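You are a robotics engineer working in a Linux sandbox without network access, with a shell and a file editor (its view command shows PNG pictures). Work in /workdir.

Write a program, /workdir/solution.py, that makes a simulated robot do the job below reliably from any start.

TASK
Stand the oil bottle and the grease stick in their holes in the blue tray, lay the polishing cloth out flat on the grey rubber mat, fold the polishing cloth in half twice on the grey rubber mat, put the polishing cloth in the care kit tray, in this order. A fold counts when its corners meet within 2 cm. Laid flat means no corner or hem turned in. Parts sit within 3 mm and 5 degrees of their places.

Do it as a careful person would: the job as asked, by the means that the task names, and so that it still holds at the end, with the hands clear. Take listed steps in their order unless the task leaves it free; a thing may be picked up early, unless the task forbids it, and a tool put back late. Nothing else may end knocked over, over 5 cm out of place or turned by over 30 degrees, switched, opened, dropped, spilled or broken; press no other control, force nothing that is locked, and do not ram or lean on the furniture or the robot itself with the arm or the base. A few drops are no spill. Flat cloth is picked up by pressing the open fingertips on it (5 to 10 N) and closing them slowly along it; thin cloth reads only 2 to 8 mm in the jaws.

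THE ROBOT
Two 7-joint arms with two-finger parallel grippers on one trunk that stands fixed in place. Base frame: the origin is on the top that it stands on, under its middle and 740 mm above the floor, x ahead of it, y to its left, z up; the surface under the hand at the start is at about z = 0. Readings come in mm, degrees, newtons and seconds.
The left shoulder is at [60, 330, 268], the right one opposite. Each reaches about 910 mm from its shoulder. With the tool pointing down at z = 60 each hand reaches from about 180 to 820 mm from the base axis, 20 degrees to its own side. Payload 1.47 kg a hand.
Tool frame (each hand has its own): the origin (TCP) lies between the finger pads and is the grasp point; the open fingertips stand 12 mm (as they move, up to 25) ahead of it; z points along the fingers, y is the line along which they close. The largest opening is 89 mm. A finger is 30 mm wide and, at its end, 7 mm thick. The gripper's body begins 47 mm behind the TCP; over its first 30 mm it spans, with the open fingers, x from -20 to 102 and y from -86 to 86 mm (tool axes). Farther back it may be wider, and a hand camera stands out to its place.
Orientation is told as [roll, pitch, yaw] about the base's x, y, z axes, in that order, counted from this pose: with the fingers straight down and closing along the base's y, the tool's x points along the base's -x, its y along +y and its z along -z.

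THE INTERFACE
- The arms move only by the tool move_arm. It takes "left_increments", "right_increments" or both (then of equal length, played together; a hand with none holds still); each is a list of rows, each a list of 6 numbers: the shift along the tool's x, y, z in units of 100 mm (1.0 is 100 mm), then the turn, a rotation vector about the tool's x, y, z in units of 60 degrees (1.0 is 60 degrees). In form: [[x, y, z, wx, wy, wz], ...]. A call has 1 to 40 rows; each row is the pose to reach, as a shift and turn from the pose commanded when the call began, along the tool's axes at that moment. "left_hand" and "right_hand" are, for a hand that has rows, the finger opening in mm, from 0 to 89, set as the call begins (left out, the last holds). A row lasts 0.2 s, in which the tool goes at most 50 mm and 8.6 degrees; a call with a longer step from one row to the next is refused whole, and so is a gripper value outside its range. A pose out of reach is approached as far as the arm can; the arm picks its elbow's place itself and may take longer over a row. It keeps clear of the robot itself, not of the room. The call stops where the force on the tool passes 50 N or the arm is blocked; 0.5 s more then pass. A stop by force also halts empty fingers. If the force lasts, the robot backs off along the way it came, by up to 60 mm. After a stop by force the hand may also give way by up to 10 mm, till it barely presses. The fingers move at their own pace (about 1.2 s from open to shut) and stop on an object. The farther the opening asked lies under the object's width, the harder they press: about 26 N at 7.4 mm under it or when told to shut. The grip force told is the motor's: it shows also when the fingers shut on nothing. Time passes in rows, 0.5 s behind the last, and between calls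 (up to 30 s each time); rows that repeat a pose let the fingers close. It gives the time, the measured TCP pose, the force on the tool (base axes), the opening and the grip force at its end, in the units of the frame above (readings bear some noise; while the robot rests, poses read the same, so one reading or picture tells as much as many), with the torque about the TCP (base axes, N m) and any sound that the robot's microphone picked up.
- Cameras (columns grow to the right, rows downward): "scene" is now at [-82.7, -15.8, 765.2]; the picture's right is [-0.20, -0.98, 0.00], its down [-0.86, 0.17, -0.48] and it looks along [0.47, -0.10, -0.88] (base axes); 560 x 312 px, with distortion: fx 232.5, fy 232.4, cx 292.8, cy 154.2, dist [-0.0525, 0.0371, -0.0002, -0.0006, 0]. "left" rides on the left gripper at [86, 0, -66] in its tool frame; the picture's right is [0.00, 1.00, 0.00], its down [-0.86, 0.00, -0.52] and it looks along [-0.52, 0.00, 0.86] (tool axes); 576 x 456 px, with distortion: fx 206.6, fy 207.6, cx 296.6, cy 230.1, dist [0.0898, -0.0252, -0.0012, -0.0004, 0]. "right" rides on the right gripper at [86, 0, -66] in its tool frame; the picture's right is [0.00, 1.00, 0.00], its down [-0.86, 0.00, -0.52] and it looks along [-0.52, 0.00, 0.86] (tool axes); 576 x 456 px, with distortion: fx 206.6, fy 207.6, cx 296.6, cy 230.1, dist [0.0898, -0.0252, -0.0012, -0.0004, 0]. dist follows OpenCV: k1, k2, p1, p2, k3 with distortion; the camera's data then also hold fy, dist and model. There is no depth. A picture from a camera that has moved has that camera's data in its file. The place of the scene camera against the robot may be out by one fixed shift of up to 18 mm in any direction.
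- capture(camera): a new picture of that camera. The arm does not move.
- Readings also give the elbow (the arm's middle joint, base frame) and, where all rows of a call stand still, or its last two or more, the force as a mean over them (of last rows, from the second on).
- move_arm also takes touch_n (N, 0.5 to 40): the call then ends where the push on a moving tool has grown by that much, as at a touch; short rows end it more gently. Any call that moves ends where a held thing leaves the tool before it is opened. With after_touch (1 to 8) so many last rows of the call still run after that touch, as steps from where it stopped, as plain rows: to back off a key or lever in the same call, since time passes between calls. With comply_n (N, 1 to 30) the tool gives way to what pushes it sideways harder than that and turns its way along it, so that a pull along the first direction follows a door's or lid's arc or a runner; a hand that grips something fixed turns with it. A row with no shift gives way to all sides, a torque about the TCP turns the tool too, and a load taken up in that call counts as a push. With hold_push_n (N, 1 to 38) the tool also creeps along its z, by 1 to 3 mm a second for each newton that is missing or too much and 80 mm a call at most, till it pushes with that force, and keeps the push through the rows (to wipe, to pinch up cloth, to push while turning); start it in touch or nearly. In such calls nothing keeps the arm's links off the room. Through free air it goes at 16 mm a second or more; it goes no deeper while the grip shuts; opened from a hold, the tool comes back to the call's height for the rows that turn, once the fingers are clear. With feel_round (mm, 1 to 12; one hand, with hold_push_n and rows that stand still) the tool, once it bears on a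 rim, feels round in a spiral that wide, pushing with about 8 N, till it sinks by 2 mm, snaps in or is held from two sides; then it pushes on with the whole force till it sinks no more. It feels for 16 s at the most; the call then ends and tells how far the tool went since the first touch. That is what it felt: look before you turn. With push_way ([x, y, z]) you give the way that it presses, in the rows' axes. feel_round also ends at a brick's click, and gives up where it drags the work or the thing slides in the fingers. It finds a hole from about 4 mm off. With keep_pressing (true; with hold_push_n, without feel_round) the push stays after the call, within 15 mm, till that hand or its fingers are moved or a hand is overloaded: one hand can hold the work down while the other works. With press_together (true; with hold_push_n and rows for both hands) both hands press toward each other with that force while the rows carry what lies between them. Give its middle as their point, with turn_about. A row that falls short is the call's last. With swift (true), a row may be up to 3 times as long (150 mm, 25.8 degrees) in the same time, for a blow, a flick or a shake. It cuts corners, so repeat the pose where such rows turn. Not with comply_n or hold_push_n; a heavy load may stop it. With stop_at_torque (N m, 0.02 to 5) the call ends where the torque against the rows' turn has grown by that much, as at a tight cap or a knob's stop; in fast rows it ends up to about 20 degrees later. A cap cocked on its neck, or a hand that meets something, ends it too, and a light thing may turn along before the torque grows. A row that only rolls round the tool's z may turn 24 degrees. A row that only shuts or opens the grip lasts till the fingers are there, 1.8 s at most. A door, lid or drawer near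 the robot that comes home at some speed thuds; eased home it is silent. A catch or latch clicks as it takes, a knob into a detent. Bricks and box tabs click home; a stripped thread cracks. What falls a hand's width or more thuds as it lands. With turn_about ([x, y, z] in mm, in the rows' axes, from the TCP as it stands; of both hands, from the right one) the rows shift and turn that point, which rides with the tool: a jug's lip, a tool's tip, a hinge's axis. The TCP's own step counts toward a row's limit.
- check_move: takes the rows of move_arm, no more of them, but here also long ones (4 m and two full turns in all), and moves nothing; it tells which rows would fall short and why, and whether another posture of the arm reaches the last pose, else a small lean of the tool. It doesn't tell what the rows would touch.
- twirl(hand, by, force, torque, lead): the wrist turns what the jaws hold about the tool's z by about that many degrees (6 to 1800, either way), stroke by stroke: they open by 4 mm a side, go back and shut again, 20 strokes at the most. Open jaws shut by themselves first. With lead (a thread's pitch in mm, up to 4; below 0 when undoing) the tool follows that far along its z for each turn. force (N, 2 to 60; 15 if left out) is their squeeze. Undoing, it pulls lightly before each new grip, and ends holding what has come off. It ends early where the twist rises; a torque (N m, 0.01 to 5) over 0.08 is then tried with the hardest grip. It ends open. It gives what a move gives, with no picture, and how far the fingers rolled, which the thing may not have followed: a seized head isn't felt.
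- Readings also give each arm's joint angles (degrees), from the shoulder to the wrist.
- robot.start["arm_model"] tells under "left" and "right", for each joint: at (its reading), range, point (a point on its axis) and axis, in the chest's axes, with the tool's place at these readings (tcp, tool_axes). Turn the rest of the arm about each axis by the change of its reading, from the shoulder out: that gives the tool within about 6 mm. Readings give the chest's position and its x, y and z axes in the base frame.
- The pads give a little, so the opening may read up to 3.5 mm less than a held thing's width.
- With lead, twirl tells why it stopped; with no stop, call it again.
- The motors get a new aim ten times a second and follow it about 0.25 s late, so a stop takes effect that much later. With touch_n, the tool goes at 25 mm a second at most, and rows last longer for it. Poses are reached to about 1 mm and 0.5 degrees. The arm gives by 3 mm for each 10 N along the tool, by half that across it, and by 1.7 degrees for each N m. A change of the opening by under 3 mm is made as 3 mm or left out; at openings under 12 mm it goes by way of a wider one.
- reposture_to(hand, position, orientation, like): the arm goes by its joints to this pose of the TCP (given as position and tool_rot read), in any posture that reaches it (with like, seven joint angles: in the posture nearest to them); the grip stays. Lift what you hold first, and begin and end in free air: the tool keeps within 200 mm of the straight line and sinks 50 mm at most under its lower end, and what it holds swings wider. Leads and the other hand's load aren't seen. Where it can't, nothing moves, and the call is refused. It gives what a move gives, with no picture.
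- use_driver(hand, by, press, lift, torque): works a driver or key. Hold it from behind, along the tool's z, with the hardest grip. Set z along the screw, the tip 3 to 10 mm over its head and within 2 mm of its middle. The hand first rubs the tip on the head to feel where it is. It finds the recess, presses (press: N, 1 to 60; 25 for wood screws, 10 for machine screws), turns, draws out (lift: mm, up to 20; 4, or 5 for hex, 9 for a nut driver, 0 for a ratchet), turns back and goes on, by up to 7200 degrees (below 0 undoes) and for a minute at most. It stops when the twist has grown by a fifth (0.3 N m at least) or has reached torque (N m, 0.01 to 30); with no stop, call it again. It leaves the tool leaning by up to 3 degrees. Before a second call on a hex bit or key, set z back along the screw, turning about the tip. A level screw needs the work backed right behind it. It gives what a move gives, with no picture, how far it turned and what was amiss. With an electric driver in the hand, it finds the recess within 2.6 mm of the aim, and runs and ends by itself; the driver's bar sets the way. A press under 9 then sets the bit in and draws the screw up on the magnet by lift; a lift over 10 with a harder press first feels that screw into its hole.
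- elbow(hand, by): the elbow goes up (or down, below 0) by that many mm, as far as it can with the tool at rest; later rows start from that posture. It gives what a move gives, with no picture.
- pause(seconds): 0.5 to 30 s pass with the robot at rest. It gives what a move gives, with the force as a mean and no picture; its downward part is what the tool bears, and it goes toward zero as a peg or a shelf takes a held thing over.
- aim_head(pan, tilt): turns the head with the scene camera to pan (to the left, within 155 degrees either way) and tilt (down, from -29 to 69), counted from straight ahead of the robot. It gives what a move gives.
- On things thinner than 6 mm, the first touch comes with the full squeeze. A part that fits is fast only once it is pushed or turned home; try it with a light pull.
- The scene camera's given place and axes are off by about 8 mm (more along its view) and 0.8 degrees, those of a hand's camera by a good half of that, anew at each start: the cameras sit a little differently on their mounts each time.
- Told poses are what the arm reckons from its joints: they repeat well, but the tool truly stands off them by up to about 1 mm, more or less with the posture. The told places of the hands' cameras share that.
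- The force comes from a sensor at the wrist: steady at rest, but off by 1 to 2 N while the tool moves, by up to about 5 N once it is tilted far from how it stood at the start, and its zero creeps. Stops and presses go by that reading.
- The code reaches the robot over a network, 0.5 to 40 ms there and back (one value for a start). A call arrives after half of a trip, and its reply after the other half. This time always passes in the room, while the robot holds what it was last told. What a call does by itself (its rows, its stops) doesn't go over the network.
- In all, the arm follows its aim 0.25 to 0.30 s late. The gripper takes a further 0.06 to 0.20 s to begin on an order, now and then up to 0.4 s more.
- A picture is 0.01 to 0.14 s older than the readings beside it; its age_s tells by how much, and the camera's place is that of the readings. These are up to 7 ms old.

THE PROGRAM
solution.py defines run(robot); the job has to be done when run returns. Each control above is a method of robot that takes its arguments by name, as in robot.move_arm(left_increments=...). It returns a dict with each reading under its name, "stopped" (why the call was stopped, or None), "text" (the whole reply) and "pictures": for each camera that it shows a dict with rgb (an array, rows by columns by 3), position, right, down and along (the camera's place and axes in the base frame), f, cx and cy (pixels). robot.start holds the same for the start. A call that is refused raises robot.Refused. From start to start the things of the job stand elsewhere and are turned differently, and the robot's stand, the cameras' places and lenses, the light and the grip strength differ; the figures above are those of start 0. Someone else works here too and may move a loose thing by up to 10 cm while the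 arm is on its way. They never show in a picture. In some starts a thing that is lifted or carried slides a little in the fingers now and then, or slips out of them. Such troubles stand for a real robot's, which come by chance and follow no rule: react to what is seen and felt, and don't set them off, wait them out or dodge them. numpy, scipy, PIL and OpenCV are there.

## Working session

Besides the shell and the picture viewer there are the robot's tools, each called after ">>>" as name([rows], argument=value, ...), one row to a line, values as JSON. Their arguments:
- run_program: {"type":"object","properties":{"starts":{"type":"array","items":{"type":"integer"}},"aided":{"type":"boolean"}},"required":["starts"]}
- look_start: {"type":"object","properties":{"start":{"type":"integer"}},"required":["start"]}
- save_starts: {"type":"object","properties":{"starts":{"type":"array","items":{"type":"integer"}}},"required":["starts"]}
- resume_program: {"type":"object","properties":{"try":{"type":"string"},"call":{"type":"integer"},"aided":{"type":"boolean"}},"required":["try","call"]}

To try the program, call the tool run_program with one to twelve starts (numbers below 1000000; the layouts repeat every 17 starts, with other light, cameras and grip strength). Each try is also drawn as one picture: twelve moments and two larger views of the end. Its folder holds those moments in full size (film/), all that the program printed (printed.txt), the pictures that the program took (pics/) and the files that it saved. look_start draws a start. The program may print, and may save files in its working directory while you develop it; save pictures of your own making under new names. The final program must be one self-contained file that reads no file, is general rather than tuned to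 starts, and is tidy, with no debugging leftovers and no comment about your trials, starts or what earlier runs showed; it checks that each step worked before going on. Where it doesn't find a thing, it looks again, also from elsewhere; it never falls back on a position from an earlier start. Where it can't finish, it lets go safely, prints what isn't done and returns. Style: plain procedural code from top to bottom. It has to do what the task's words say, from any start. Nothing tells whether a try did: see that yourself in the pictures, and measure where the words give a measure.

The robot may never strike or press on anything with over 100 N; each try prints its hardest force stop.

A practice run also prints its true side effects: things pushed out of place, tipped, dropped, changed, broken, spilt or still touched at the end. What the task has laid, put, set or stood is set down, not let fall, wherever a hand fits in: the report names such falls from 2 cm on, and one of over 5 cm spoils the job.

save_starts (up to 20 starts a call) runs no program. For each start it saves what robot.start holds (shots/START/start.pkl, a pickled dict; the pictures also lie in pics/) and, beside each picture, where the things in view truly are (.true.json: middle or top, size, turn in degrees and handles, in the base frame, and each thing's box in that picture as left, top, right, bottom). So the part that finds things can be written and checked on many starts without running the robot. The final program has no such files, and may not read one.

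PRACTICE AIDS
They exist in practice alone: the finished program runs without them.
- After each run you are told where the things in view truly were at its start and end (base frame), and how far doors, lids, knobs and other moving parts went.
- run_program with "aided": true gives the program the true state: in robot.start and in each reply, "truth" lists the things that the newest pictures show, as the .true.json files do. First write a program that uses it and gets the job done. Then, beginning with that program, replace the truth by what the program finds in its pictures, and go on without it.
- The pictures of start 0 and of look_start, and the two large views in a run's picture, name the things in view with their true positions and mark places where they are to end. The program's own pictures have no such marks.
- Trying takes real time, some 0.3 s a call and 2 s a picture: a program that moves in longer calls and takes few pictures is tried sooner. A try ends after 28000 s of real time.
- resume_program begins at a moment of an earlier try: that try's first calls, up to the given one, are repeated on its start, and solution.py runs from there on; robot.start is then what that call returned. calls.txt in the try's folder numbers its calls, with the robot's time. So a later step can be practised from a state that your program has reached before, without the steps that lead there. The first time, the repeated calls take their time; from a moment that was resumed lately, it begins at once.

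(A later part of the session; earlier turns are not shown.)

View /workdir/tmp/a.png

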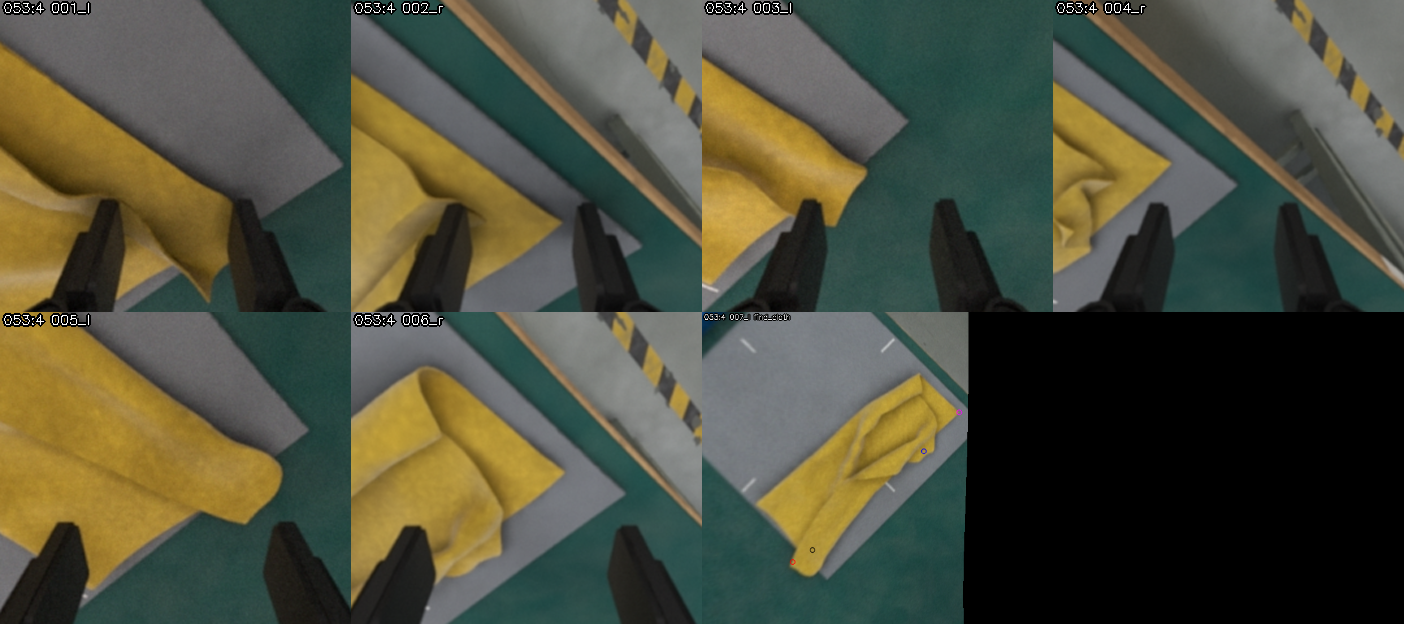

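```bash
cd /workdir; wc -l src/*.py; ls dev runs | head -150
```

```text
  336 src/p0_head.py
  466 src/p1_sight.py
  190 src/p2_parts.py
  355 src/p3_cloth.py
  100 src/p4_fold.py
   43 src/p5_run.py
 1490 total
dev:
an1.py
base0.py
build.sh
crop.py
e1.py
e10.py
e11.py
e12.py
e13.py
e14.py
e15.py
e16.py
e17.py
e18.py
e19.py
e2.py
e20.py
e21.py
e22.py
e3.py
e4.py
e5.py
e6.py
e7.py
e8.py
e9.py
ed.py
hooks.py
klib.py
load.py
mock.py
mont.py
res.py
trace.py
tv.py
tv2.py
vis0.py
x1.py
x2.py
x3.py
x4.py
y1.py
y2.py
y3.py
ylib.py
z1.py
z2.py
z3.py
z4.py

runs:
002_start0
003_start0
004_start0
005_start0
005_start10
005_start7
006_start0
007_start0
008_start0
009_start0
010_start0
011_start0
012_start0
013_start0
014_start0
015_start0
016_start0
017_start0
018_start0
019_start0
020_start0
021_start0
022_start0
023_start0
024_start0
025_start0
026_start0
027_start0
028_start0
029_start0
030_start0
031_start0
032_start0
033_start0
034_start0
036_start0
036_start1
036_start12
036_start15
036_start27
036_start3
037_start1
037_start12
037_start27
037_start3
038_start1
038_start12
038_start27
038_start3
038_start5
038_start8
039_start2
039_start27
039_start4
039_start5
039_start6
039_start7
039_start8
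039_start9
040_start0
040_start1
040_start11
040_start13
040_start4
040_start9
041_start0
041_start1
041_start11
041_start13
041_start4
041_start9
042_start0
042_start1
042_start11
042_start13
042_start14
042_start2
042_start4
042_start9
043_start0
044_start11
045_start0
046_start0
047_start0
048_start0
049_start0
050_start3
051_start0
051_start1
051_start10
051_start11
051_start2
051_start3
051_start4
051_start5
051_start6
051_start7
051_start8
```

```bash
cd /workdir; cat src/p0_head.py
```

```text
"""Stow the oil bottle and the grease stick, then flatten, fold and stow the polishing cloth.

Lengths are in mm and angles in degrees, in the robot's base frame. A step that
finds it has not worked raises RuntimeError; its caller lets go, looks again and
starts over from what it sees.
"""
import itertools

import cv2
import numpy as np
from scipy.ndimage import gaussian_filter1d, map_coordinates, maximum_filter1d
from scipy.optimize import least_squares, minimize
from scipy.spatial.transform import Rotation

HANDS = ("left", "right")
OTHER = {"left": "right", "right": "left"}
SIDE = {"left": 1, "right": -1}
UP = np.array([0.0, 0.0, 1.0])
TOOL_DOWN = np.diag([-1.0, 1.0, -1.0])
TIP = 25.0                      # shut fingertips ahead of the TCP
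CLEAR = 150.0                   # TCP height that clears everything on the table
HOVER = 82.0                    # how far above its grasp a hand clears a part
LOW, OVER_TRAY = 14.0, 46.0     # a carried part's foot above the table, and above the tray
GRIPPER = np.array([(x, y, z) for x in (-15, 15) for half, z in ((35, 22), (45, -10), (70, -47)) for y in (-half, half)]
                   + [(x, y, -47) for x in (45, 75, 102) for y in (-30, 0, 30)])

MAT_SIZE, MAT_Z = (410.0, 370.0), 3.0
TRAY_SIZE, TRAY_Z, TRAY_FLOOR = (234.0, 294.0), 30.0, 4.0
STRIP_Z, HOLE_FLOOR, STRIP_OFFSET, HOLE_OFFSET, BAY_OFFSET = 27.0, 6.0, 115.0, 68.5, 30.0
CLOTH = 330.0

# A pinch, by the layers that it takes: how far inside the corner the inner finger lands, and the push in N.
PINCHES = {1: (42, 7), 2: (45, 10), 4: (48, 12)}
LAYER = 1.3

# Ways of the fingertips, as distance toward the cloth's body and height above the mat.
# They end a little above it, where a pinched corner has room to spring open.
DRAG = [(430, 440), (380, 330), (30, 50), (0, 30)]
TRAIL = [(310, 310), (280, 270), (20, 42), (0, 26)]
LAYS = [[(lead, 322), (lead - 50, 283), (20, 50), (0, 24)] for lead in (370, 342, 300)]
FOLD_OUT = [(-140, 320), (-80, 285), (-30, 248), (70, 158), (235, 115)]
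FOLD_BACK = [(105, 100), (45, 60), (3, 32), (0, 25)]
INTO_BAY = [(100, 320), (100, 270), (110, 215), (70, 175), (-10, 95), (-55, 50), (-68, 29)]

# Outlines are rings (height from, radius from, height to, radius to, colour). The
# first of the colours is the one to search for, and lies about the key height.
PARTS = {
    "oil bottle": {
        "width": 32, "height": 94, "hole": 17.4, "colours": ("red", "yellow", "white"), "key height": 75,
        "outline": [(0, 15.8, 26.5, 15.8, "white"), (26.5, 15.8, 52, 15.8, "yellow"), (52, 15.8, 57, 15, "white"),
                    (57, 15, 65.5, 9, "white"), (65.5, 8.5, 76.7, 8.5, "red"), (76.7, 3.4, 94, 1.6, "red")]},
    "grease stick": {
        "width": 22, "height": 64, "hole": 12.2, "colours": ("sky", "black"), "key height": 24,
        "outline": [(1.5, 10, 52.4, 10.3, "sky"), (52.4, 10.6, 64, 10.6, "black")]},
}

G = {}                          # the robot, its last reading and what has been found


# ---------------------------------------------------------------- geometry

def way(angle):
    return np.array([np.cos(np.radians(angle)), np.sin(np.radians(angle))])


def bearing(v):
    return np.degrees(np.arctan2(v[1], v[0]))


def wrap(angle):
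    return (angle + 180) % 360 - 180


def length(v):
    return np.linalg.norm(v, axis=-1)


def unit(v):
    return v / np.maximum(length(v), 1e-9)[..., None]


def at(xy, z):
    xy = np.asarray(xy, float)[..., :2]
    return np.concatenate([xy, np.broadcast_to(z, xy.shape[:-1])[..., None]], -1)


def local(points, middle, angle):
    """Points of the table in the axes of something that lies at middle, turned by angle."""
    return (np.asarray(points)[..., :2] - middle) @ np.c_[way(angle), way(angle + 90)]


def beyond_mat(points):
    """How far points lie outside the mat; below zero inside it."""
    return (np.abs(local(points, *G["mat"])) - np.divide(MAT_SIZE, 2)).max(-1)


def beyond_tray(points):
    return (np.abs(local(points, *G["tray"])) - np.divide(TRAY_SIZE[::-1], 2)).max(-1)


def turn(vector):
    return Rotation.from_rotvec(np.radians(vector)).as_matrix()


def leaning(direction, angle):
    """The turn that swings downward fingers toward a level direction."""
    return turn(angle * np.array([direction[1], -direction[0], 0.0]))


def tool(yaw):
    return turn(yaw * UP) @ TOOL_DOWN


# ---------------------------------------------------------------- reach

def azimuth(hand, p):
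    return bearing(p[:2] - G["shoulder"][hand][:2])


def wrist_turn(hand, p, yaw):
    """Where the last joint stands in its travel, 0 to 360; it cannot pass those ends."""
    return SIDE[hand] * (yaw - azimuth(hand, p)) % 360


def overreach(hand, p, R):
    """By how much the wrist would be too far from the shoulder or too near to it."""
    out = p - G["shoulder"][hand]
    wrist = out - 247 * R[:, 2] - 76 * unit(out - (out @ R[:, 2]) * R[:, 2])
    return max(length(wrist) - 635, 168 - wrist[:2] @ unit(out[:2]), 0)


def lean_needed(hand, tip):
    """The least lean, outward or (below zero) inward, with which the fingertips reach tip."""
    out = tip - G["shoulder"][hand]
    angles = np.array(sorted(np.arange(-46, 47, 2.0), key=abs))
    s, c = np.sin(np.radians(angles)), np.cos(np.radians(angles))
    radius = length(out[:2]) - (247 + TIP) * s - 76 * c
    height = out[2] + (247 + TIP) * c - 76 * s
    miss = np.maximum(np.maximum(np.hypot(radius, height) - 638, 168 - radius), 0)
    return angles[np.argmin(miss)], miss.min()


def tip_pose(hand, tip, yaw):
    """The pose with the fingertips at tip, upright where the arm allows."""
    R = leaning(way(azimuth(hand, tip)), lean_needed(hand, tip)[0]) @ tool(yaw)
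    return tip - TIP * R[:, 2], R


def strain(hand, tip):
    """How awkward a place is for a hand: its lean, and its nearness to what it must not touch."""
    lean, miss = lean_needed(hand, tip)
    cost = abs(lean) + 3 * miss + max(150 - length(tip[:2] - G["shoulder"][hand][:2]), 0) * (tip[2] < 200)
    cost += max(260 - length(tip[:2] - G["shoulder"][OTHER[hand]][:2]), 0)
    cost += max(170 - length(tip[:2]), 0)
    for place in G["stowed"].values():
        cost += max(120 - length(tip[:2] - place), 0) * (tip[2] < 110) / 2
    return cost


def yaw_cost(hand, tips, yaws):
    """How badly a run of poses suits the last joint, or swings the camera into something."""
    angles = np.unwrap([wrist_turn(hand, p, yaw) for p, yaw in zip(tips, yaws)], period=360)
    cost = 10 * max(14 - angles.min(), angles.max() - 346, 0) + np.abs(angles - 170).max() / 40
    for tip, yaw in zip(tips, yaws):
        camera = tip[:2] - 95 * way(yaw)
        cost += max(110 - length(camera), 0)
        cost += sum(max(130 - length(camera - G["shoulder"][h][:2]), 0) for h in HANDS)
        cost += sum(max(85 - length(camera - place), 0) for place in G["stowed"].values()) * (tip[2] < 70)
    return cost


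def best_yaw(hand, tips, yaws):
    """The fingers look alike after half a turn: give the first yaw in its better version."""
    return yaws[0] + min((0, 180), key=lambda k: yaw_cost(hand, tips, np.add(yaws, k)))


# ---------------------------------------------------------------- motion

def reading(hand, name):
    return G["reading"][hand + "_" + name]


def pose_of(hand):
    R = Rotation.from_euler("xyz", reading(hand, "tool_rot"), degrees=True).as_matrix()
    return np.array(reading(hand, "position"), float), R @ TOOL_DOWN


def shifted(hand, by):
    p, R = pose_of(hand)
    return p + by, R


def yaw_and_lean(hand, p, R):
    axis = np.cross(-UP, R[:, 2])
    lean = unit(axis) * np.degrees(np.arctan2(length(axis), -R[2, 2]))
    turned = wrist_turn(hand, p, bearing(-(turn(lean).T @ R)[:, 0]))
    if np.allclose(p, pose_of(hand)[0]) and np.allclose(R, pose_of(hand)[1]):
        joint = reading(hand, "joint angles")[6] + 180
        turned = joint + wrap(turned - joint)
    return azimuth(hand, p) + SIDE[hand] * turned, lean


def between(hand, start, end, count, arc):
    """Poses from start to end, straight or in an arc about the shoulder, within the last joint's travel."""
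    (p0, _), (p1, _) = start, end
    (yaw0, lean0), (yaw1, lean1) = yaw_and_lean(hand, *start), yaw_and_lean(hand, *end)
    centre = G["shoulder"][hand][:2]
    poses = []
    for t in np.arange(1, count + 1) / count:
        p = p0 + t * (p1 - p0)
        if arc:
            radius = (1 - t) * length(p0[:2] - centre) + t * length(p1[:2] - centre)
            p = at(centre + radius * way((1 - t) * azimuth(hand, p0) + t * azimuth(hand, p1)), p[2])
        poses.append((p, turn(lean0 + t * (lean1 - lean0)) @ tool(yaw0 + t * (yaw1 - yaw0))))
    return poses


def increment(start, end):
    (p0, R0), (p1, R1) = start, end
    return np.r_[R0.T @ (p1 - p0) / 100, np.degrees(Rotation.from_matrix(R0.T @ R1).as_rotvec()) / 60]


def rows_needed(hand, start, end, step, arc):
    poses = [start] + between(hand, start, end, 12, arc)
    steps = np.array([increment(a, b) for a, b in zip(poses, poses[1:])])
    return max(1, int(np.ceil(12 * max(100 * length(steps[:, :3]).max() / step, 60 * length(steps[:, 3:]).max() / 8))))


def play(paths, grip=None, **options):
    """Run one call's worth of poses for each hand."""
    for hand, poses in paths.items():
        options[hand + "_increments"] = [increment(pose_of(hand), pose).tolist() for pose in poses]
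        if grip is not None:
            options[hand + "_hand"] = float(grip)
    try:
        G["reading"] = G["robot"].move_arm(**options)
    except G["robot"].Refused as refusal:
        raise RuntimeError("a move was refused: %s" % refusal)
    return G["reading"]["stopped"]


def move(goals, step=45, grip=None, rest=0, arc=False, exact=True, **options):
    """Take the hands, in step, through their lists of poses. True if a touch ended the move."""
    goals = {hand: list(poses) for hand, poses in goals.items()}
    for _ in range(12):
        paths, stage = {hand: [] for hand in goals}, []
        starts = {hand: pose_of(hand) for hand in goals}
        for k, ends in enumerate(zip(*goals.values())):
            ends = dict(zip(goals, ends))
            count = max(rows_needed(hand, starts[hand], ends[hand], step, arc) for hand in goals)
            for hand in goals:
                paths[hand] += between(hand, starts[hand], ends[hand], count, arc)
            starts = ends
            stage += [k] * count
        paths = {hand: (poses + poses[-1:] * rest)[:40] for hand, poses in paths.items()}
        stopped = play(paths, grip, **options)
        grip, done = None, 40
        if stopped and "left the tool" in stopped:
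            # Cloth that settles in the jaws is told in the same words as a loss.
            check_hold()
            done = int(stopped.split("row ")[1].split()[0]) - 1
        elif stopped and "touch_n" in options:
            return True
        elif stopped:
            raise RuntimeError("the arm was stopped: " + stopped)
        elif exact:
            for hand, poses in paths.items():
                miss = increment(pose_of(hand), poses[-1])
                if 100 * length(miss[:3]) > 12 or 60 * length(miss[3:]) > 6:
                    raise RuntimeError("the %s hand fell short of its aim" % hand)
        if done >= len(stage):
            check_hold()
            return False
        goals = {hand: poses[stage[done]:] for hand, poses in goals.items()}
    raise RuntimeError("a move kept being stopped")


def check_hold():
    for hand, least in G["holding"].items():
        if reading(hand, "finger_gap") < least:
            raise RuntimeError("the %s hand lost its hold" % hand)


def stay(hands, rows=1, grip=None, **options):
    return play({hand: [pose_of(hand)] * rows for hand in hands}, grip, **options)


def release(hands, gap):
    for hand in hands:
        G["holding"].pop(hand, None)
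    stay(hands, 3, gap)


def parked(hand):
    """Off to the hand's own side, with its wrist turned much as it is."""
    angle = SIDE[hand] * 25
    turned = np.clip(reading(hand, "joint angles")[6] + 180, 60, 300)
    return at(G["shoulder"][hand][:2] + 380 * way(angle), 300), tool(angle + SIDE[hand] * turned)


def travel(goals, **options):
    """Take empty hands to their poses over everything on the table; an idle hand makes room."""
    idle = [hand for hand in HANDS if hand not in goals and hand not in G["holding"]]
    travel_together({hand: parked(hand) for hand in idle if length(pose_of(hand)[0] - parked(hand)[0]) > 30}, grip=89)
    travel_together(goals, **options)


def travel_together(goals, **options):
    routes = {}
    for hand, (p1, R1) in goals.items():
        p0, R0 = pose_of(hand)
        floor = CLEAR if length(increment((p0, R0), (at(p1, p0[2]), R1))) > 0.7 else 0
        if p0[2] < max(floor, 80) - 10:
            move({hand: [(at(p0, max(floor, 80)), R0)]})
        routes[hand] = [(at(p1, max(p1[2], floor)), R1), (p1, R1)]
    if routes:
        move(routes, arc=True, **options)


def let_go():
    """Set down whatever is still in the fingers, open them and draw the hands up."""
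    holding = [hand for hand in G["holding"] if reading(hand, "finger_gap") >= G["holding"][hand]]
    G["holding"].clear()
    for hand in sorted(HANDS, key=lambda h: h not in holding):
        try:
            p, R = pose_of(hand)
            if hand in holding and p[2] > 60:
                move({hand: [(at(p, min(p[2], 130)), R)]})
                move({hand: [(at(p, 45), R)]}, step=5, touch_n=4)
            if p[2] < CLEAR:
                stay([hand], 3, max(50, reading(hand, "finger_gap")))
                move({hand: [shifted(hand, (CLEAR - pose_of(hand)[0][2]) * UP)]})
        except RuntimeError as trouble:
            print("While letting go:", trouble)
```

```bash
cd /workdir; cat src/p3_cloth.py
```

```text
# ---------------------------------------------------------------- pinching and carrying cloth

def fingertips(hand):
    p, R = pose_of(hand)
    return p + TIP * R[:, 2]


def yaw_now(hand):
    return yaw_and_lean(hand, *pose_of(hand))[0]


def tips_ahead(gap):
    return np.interp(gap, (0, 25, 40, 55, 70, 89), (24.6, 25.3, 24.4, 22.1, 18.8, 12.3))


def jaws_pose(hand, grip, depth, gap, z, stack=0):
    """Fingers astride a corner, with their tips at height z and the inner one a depth inside it, whatever the gap.

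    The outer finger is held lower by the stack under the inner one, unless it still has the mat's edge to climb.
    """
    corner, inward, yaw = grip
    climbs = ground_height(corner + (depth - gap - 3) * inward) < ground_height(corner + depth * inward)
    tilt = leaning(inward, np.degrees(np.arctan2(-1 if climbs else stack, max(gap, 12) + 7)))
    pitched = (tilt @ tool(yaw) @ turn((0, pitch, 0)) for pitch in sorted(range(-32, 33, 4), key=abs))
    R = min(pitched, key=lambda R: overreach(hand, at(corner + depth / 2 * inward, MAT_Z + TIP), R))
    return at(corner + (depth - max(gap, 3) / 2) * inward, z) - tips_ahead(gap) * R[:, 2], R


def press_and_slide(grips, depth, gaps, push, above, stack=0):
    """Come down on the cloth, and work the outer finger through these gaps while the inner one keeps its place."""
    move({hand: [jaws_pose(hand, grip, depth, gaps[0], ground_height(grip[0] + depth * grip[1]) + above + rise, stack)
                 for rise in (45, 16, 0)] for hand, grip in grips.items()}, step=25)
    stay(grips, 3 + int(above / 3), hold_push_n=push)
    for before, gap in itertools.pairwise(gaps):
        z = {hand: fingertips(hand)[2] + TIP - tips_ahead(before) for hand in grips}
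        play({hand: [jaws_pose(hand, grip, depth, opening, z[hand], stack) for opening in ((before + gap) / 2, gap)]
              for hand, grip in grips.items()}, gap, hold_push_n=push)


def pinch(grips, layers, heaped=False):
    """Take cloth at each hand's (corner, inward, yaw), after a close look at the corner."""
    depth, push = PINCHES[layers]
    gap = depth + 12
    travel({hand: jaws_pose(hand, grip, depth, gap, 90) for hand, grip in grips.items()}, grip=gap, rest=1, exact=False)
    for hand, (corner, inward, yaw) in grips.items():
        picture = capture(hand)
        seen = None if heaped else tip_near(picture, corner, inward, 25)
        grips[hand] = (corner if seen is None else seen, inward, yaw)
        inside, outside = colour(picture, "yellow", at(grips[hand][0] + np.outer((depth - 8, -25), inward), MAT_Z))
        if inside < 0.5 or outside > 0.5:
            raise RuntimeError("the cloth is no longer where it was")
    press_and_slide(grips, depth, (gap, 38, 25, 14, 0), push, 20 if heaped else 6 + layers * LAYER, layers * LAYER)
    for hand, (_, inward, yaw) in grips.items():
        G["holding"][hand], G["inward"][hand] = 1.0, bearing(inward) - yaw
    check_hold()


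def smooth(grips, inside, gaps=(40, 52, 64, 74)):
    """Press the outer finger on the cloth, this far inside its edge, and draw it outward."""
    depth = inside + gaps[0]
    travel({hand: jaws_pose(hand, grip, depth, gaps[0], 58) for hand, grip in grips.items()}, grip=gaps[0], rest=1, exact=False)
    press_and_slide(grips, depth, gaps, 8, 10)
    move({hand: [shifted(hand, 60 * UP)] for hand in grips})


def grip_now(hand, layers):
    """The corner that a hand holds, as it will lie when it is flat again."""
    inward = way(yaw_now(hand) + G["inward"][hand])
    return fingertips(hand)[:2] - (PINCHES[layers][0] - 1.5) * inward, inward, yaw_now(hand)


def set_free(hands, layers, gaps=(40, 52, 64, 74)):
    """Let the held corners spring open, and smooth them down."""
    grips = {hand: grip_now(hand, layers) for hand in hands}
    release(hands, 45)
    smooth(grips, 24, gaps)


def poses_along(hand, tips, yaws):
    """Poses for the fingertips' way on from where they are; the wrist stops short of its travel's ends."""
    turns = [wrist_turn(hand, p, yaw) for p, yaw in zip([fingertips(hand), *tips], [yaw_now(hand), *yaws])]
    turns = np.clip(np.unwrap(turns, period=360)[1:], 10, 350)
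    return [tip_pose(hand, tip, azimuth(hand, tip) + SIDE[hand] * turned) for tip, turned in zip(tips, turns)]


def way_along(profile, origin, body):
    return [at(origin + s * body, MAT_Z + z) for s, z in profile]


def hem_between(left, right):
    """A line between the hands: its middle, the bearing that it faces and its width."""
    return (left + right) / 2, wrap(bearing(left - right) - 90), length((left - right)[:2])


def hem_ends(hand, middles, facings, width):
    return [middle + at(SIDE[hand] * width / 2 * way(facing + 90), 0) for middle, facing in zip(middles, facings)]


def hem_cost(middles, facing, width):
    """How awkward it is to carry a hem through these places; the arms must not come to cross."""
    ends = {hand: hem_ends(hand, middles, [facing] * len(middles), width) for hand in HANDS}
    cost = (facing / 15) ** 2 + 3 * max(abs(facing) - 60, 0)
    for hand in HANDS:
        strains = [strain(hand, tip) for tip in ends[hand]]
        cost += max(strains) + strains[-1] + 2 * max(10 - beyond_tray(ends[hand]).min(), 0)
    return cost


def carry_hem(middles, facing=None, width=None, step=30, **options):
    """Carry what both hands hold through these places. It turns and widens on the way to the first."""
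    start, facing_now, width_now = hem_between(*map(fingertips, HANDS))
    turned = 0 if facing is None else wrap(facing - facing_now)
    shares = np.linspace(0, 1, int(abs(turned) / 15) + 2)[1:]
    middles = [start + share * (middles[0] - start) for share in shares] + list(middles[1:])
    turns = turned * np.r_[shares, np.ones(len(middles) - len(shares))]
    ends = {hand: hem_ends(hand, middles, facing_now + turns, width or width_now) for hand in HANDS}
    return move({hand: poses_along(hand, ends[hand], yaw_now(hand) + turns) for hand in HANDS}, step=step, **options)


def plan_hem(ends, slant, middles, facing):
    """The cost and the grips of taking a hem by its corners and carrying it through these places.

    The cloth's body lies to the left of the way from the first end to the second.
    """
    body = way(bearing(ends[1] - ends[0]) + 90)
    corners = dict(zip(HANDS, sorted(ends, key=lambda end: -end[1])))
    middle, facing_now, width = hem_between(*corners.values())
    width -= 80 * way(slant)[1]
    cost = hem_cost([at(middle + 30 * body, MAT_Z)], facing_now, width) + abs(facing - facing_now) / 10
    grips = {}
    for hand, corner in corners.items():
        outward = SIDE[hand] * way(facing_now + 90)
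        inward, yaw = way(slant) @ [body, -outward], bearing(way(slant) @ [-outward, -body])
        tips = [at(corner + 30 * inward, MAT_Z), *hem_ends(hand, middles, [facing] * len(middles), width)]
        yaws = yaw + np.r_[0, np.full(len(middles), facing - facing_now)]
        # The cameras go on the outside where they can; between hands that are close they have no room.
        costs = [yaw_cost(hand, tips, yaws), yaw_cost(hand, tips, yaws + 180) + 20 + 5 * max(250 - width, 0)]
        grips[hand] = (corner, inward, yaw + 180 * np.argmin(costs))
        pitch = np.degrees(length(jaws_pose(hand, grips[hand], 42, 54, MAT_Z)[1][:2, 2]))
        cost += min(costs) + strain(hand, tips[0]) + 4 * pitch
    return cost + hem_cost(middles, facing, width), grips


def side_of(ends):
    """Whether the cloth's body lies ahead of this hem (1) or behind it (-1)."""
    return 1 if ends[0][1] > ends[1][1] else -1


def lift_hem(body, height, slack):
    """Peel the cloth off the table, rising toward its body so as not to drag it."""
    middle, _, width = hem_between(*map(fingertips, HANDS))
    carry_hem(way_along([(10, 30), (50, 130), (110, height)], middle[:2], body), width=width - slack, step=40)


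def stretch(side=None):
    """Draw the hands apart, in front of the robot, until the cloth between them is taut. Gives their distance.

    With the side that the cloth's body lies on, each hand first turns to suit a corner of a hem.
    """
    middle = at(np.mean([G["shoulder"][hand] for hand in HANDS], 0)[:2] + (340, 0), 340)
    carry_hem([middle], 0, rest=2)
    if side:
        move({hand: poses_along(hand, [fingertips(hand)], [bearing((side, -SIDE[hand])) - G["inward"][hand]]) for hand in HANDS})
    if not carry_hem([middle], 0, 470, step=5, touch_n=3):
        raise RuntimeError("the cloth did not come taut")
    check_hold()
    return hem_between(*map(fingertips, HANDS))[2] - 8


# ---------------------------------------------------------------- laying the cloth out flat

def off_table(points):
    spots = at(points, 0)
    table = colour(G["survey"], "green", spots) + colour(G["survey"], "yellow", spots) > 0.5
    return np.where(table | (beyond_mat(points) < 0), 0, 60) + np.maximum(70 - beyond_tray(points), 0)


def pinch_edge(picture, outline):
    """Take the cloth by its edge, best a hand's width along a hem from a flat corner. Gives the hand that has it."""
    inward, unlikely = inward_of(outline, 20), np.full(len(outline), 40.0)
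    for tip, sign, run in itertools.product(tips_of(picture, outline), (1, -1), range(80, 130)):
        k = (tip["index"] + sign * run) % len(outline)
        unlikely[k] = min(unlikely[k], tip["fault"] + 3 * max(run - length(outline[k] - tip["place"]), 0) + abs(run - 105) / 5)
    unlikely += np.abs(bends(outline)) / 5 + G["dice"].uniform(0, 6, len(outline))

    def grip(hand, k, slant):
        closing = way(bearing(inward[k]) + slant)
        return outline[k], closing, best_yaw(hand, [at(outline[k], 0)], [bearing(closing) + 90])

    def cost(choice):
        hand, k, _ = choice
        tip = at(outline[k] + 30 * inward[k], MAT_Z)
        return (unlikely[k] + 1.5 * strain(hand, tip) + yaw_cost(hand, [tip], [grip(*choice)[2]])
                + off_table(outline[[k]] - 15 * inward[k])[0] / 2 - 4 * SIDE[hand])
    choice = min(itertools.product(HANDS, range(0, len(outline), 10), (-28, 28)), key=cost)
    pinch({choice[0]: grip(*choice)}, 1, heaped=True)
    return choice[0]


def drag_out(hand):
    """Let the cloth hang from one hand and trail it out, so that a corner comes to lie at its far end."""
    def cost(choice):
        end, body = choice[0], way(SIDE[hand] * choice[1])
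        tails = end + np.outer((0, 250, 350, 450), body)
        return (sum(strain(hand, tip) for tip in way_along(DRAG[::3], end, body)) + off_table(tails).sum()
                + sum(strain(OTHER[hand], at(tail, MAT_Z)) for tail in tails[1:])
                + abs(choice[1] + 90) / 5 + length(tails[2] - G["mat"][0]) / 20)
    end, angle = min(itertools.product(grid(G["mat"][0], 240, 40).reshape(-1, 2), range(-135, -44, 15)), key=cost)
    body = way(SIDE[hand] * angle)
    tips = [at(fingertips(hand), 300)] + way_along(DRAG, end, body)
    move({hand: [tip_pose(hand, tips[0], yaw_now(hand))]
          + [tip_pose(hand, tip, azimuth(hand, tip) + SIDE[hand] * 150) for tip in tips[1:]]}, step=35)
    return end + 300 * body


def pinch_tip(hand, near, score):
    """Look at the cloth about a place, and take the tip that scores best."""
    picture, outline = look_at_cloth(hand, near, 240)
    tips = [] if outline is None else tips_of(picture, outline)
    if not tips:
        raise RuntimeError("no corner of the cloth was seen")
    best = max(tips, key=lambda tip: score(tip["place"]) - min(tip["fault"], 30))
    corner, inward = best["place"], best["inward"]
    pinch({hand: (corner, inward, best_yaw(hand, [at(corner, 0)], [bearing(inward) + 90]))}, 1)
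    return inward


def trail_out(width):
    """Lay what hangs between the hands toward the robot, with its lowest tip on the mat."""
    def cost(choice):
        end, facing = choice
        lowest = end + np.outer((200, 310), way(facing))
        return (hem_cost(way_along(TRAIL[::3], end, way(facing)), facing, width)
                + off_table(lowest).sum() + np.clip(beyond_mat(lowest) + 40, 0, 60).sum() / 3
                + sum(strain(hand, at(lowest[1], MAT_Z)) for hand in HANDS))
    end, facing = min(itertools.product(grid(G["mat"][0], 240, 40).reshape(-1, 2), range(-60, 61, 20)), key=cost)
    carry_hem(way_along(TRAIL, end, way(facing)), facing, width)
    return end, way(facing)


def plan_lay(side):
    """The cost, way and facing of the best lay on the mat, with the body ahead of the hem (1) or behind it (-1)."""
    middle, angle = G["mat"]
    plans = []
    for facing, shift, lay in itertools.product(wrap(angle + np.arange(0, 360, 90)), (-25, 0, 25), LAYS):
        end = middle + shift * way(angle) - side * (CLOTH / 2 - 25) * way(facing)
        middles = way_along(lay, end, side * way(facing))
        plans.append((hem_cost(middles[::3], facing, 290) + abs(shift) / 6 - lay[0][0] / 4, middles, facing))
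    return min(plans, key=lambda plan: plan[0])


def lay_flat(side, width):
    _, middles, facing = plan_lay(side)
    carry_hem(middles[:1], facing, width, rest=3)
    carry_hem(middles[1:], facing, width)
    G["cloth"], G["creased"] = G["mat"][0], middles[-1][:2]
    set_free(HANDS, 1)


def shake_out(picture, outline):
    """From any heap, get to two neighbouring corners: what hangs lowest is a corner."""
    older = pinch_edge(picture, outline)
    G["cloth"] = None
    tail = drag_out(older)
    pinch_tip(OTHER[older], tail, lambda tip: length(tip - fingertips(older)[:2]))
    lift_hem(np.zeros(2), 320, 30)
    width = stretch()
    for _ in range(3):
        end, body = trail_out(width)
        kept = fingertips(OTHER[older])[:2]
        release([older], 50)
        inward = pinch_tip(older, end + 170 * body, lambda tip: (tip - end) @ body - max(270 - length(tip - kept), 0))
        facing = hem_between(*map(fingertips, HANDS))[1]
        side = np.sign(inward @ way(facing))
        lift_hem(side * way(facing), 320, 30)
        width = stretch(side)
        if 245 < width < 320:
            break
        older = OTHER[older]
    lay_flat(side, width)


def plan_relay(picture, outline):
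    """The grips and the side of the best hem that lies whole and flat, or None."""
    plans = []
    for a, b in itertools.permutations(tips_of(picture, outline), 2):
        ends = np.array([a["place"], b["place"]])
        edge = np.roll(outline, -a["index"], 0)[:(b["index"] - a["index"]) % len(outline)]
        crooked = np.abs(local(edge, ends[0], bearing(ends[1] - ends[0]))[:, 1]).max()
        short = abs(length(ends[1] - ends[0]) - CLOTH)
        if short < 35 and crooked < 25 and max(a["fault"], b["fault"]) < 22:
            side = side_of(ends)
            _, middles, facing = plan_lay(side)
            cost, grips = plan_hem(ends, 45, middles[::3], facing)
            plans.append((cost / 4 + short + crooked + a["fault"] + b["fault"], grips, side))
    return min(plans, key=lambda plan: plan[0])[1:] if plans else None


def corners_of(picture, outline):
    """The four tips at the corners of the cloth's box, or None."""
    tips = tips_of(picture, outline)
    found = [min(tips, key=lambda tip: length(tip["place"] - corner), default=None) for corner in box_of(outline)]
    whole = tips and all(length(tip["place"] - corner) < 40 for tip, corner in zip(found, box_of(outline)))
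    return found if whole else None


def sides_of(corners):
    return length(np.roll(corners, -1, 0) - corners)


def flat_report(picture, outline):
    tips = corners_of(picture, outline)
    if tips is None:
        return None
    corners = np.array([tip["place"] for tip in tips])
    return area(outline) / CLOTH ** 2, sides_of(corners), np.array([tip["fault"] for tip in tips]), beyond_mat(outline).max()


def lies_flat(picture, outline):
    report = flat_report(picture, outline)
    return report is not None and report[0] > 0.96 and report[1].min() > 315 and report[2].max() < 12 and report[3] < 0


def smooth_corners(tips):
    """Smooth out the corners that are a little bent."""
    for tip in tips:
        hand, spot = nearer_hand(tip["place"]), at(tip["place"], MAT_Z)
        if tip["fault"] > 10 and strain(hand, spot) < 25:
            smooth({hand: (tip["place"], tip["inward"], best_yaw(hand, [spot], [bearing(tip["inward"]) + 90]))}, 24)


def lay_again(grips, side):
    pinch(grips, 1)
    lift_hem(side * way(hem_between(*map(fingertips, HANDS))[1]), 320, 5)
    lay_flat(side, stretch())


def flatten():
    picture, outline = find_cloth()
    for _ in range(8):
        if area(outline) > 0.9 * CLOTH ** 2 and not lies_flat(picture, outline):
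            smooth_corners(corners_of(picture, outline) or [])
            picture, outline = find_cloth()
        if lies_flat(picture, outline):
            G["folds"] = 0
            return
        plan = area(outline) > 0.6 * CLOTH ** 2 and plan_relay(picture, outline)
        if plan:
            lay_again(*plan)
        else:
            shake_out(picture, outline)
        picture, outline = find_cloth()
    raise RuntimeError("the cloth would not lie flat")
```

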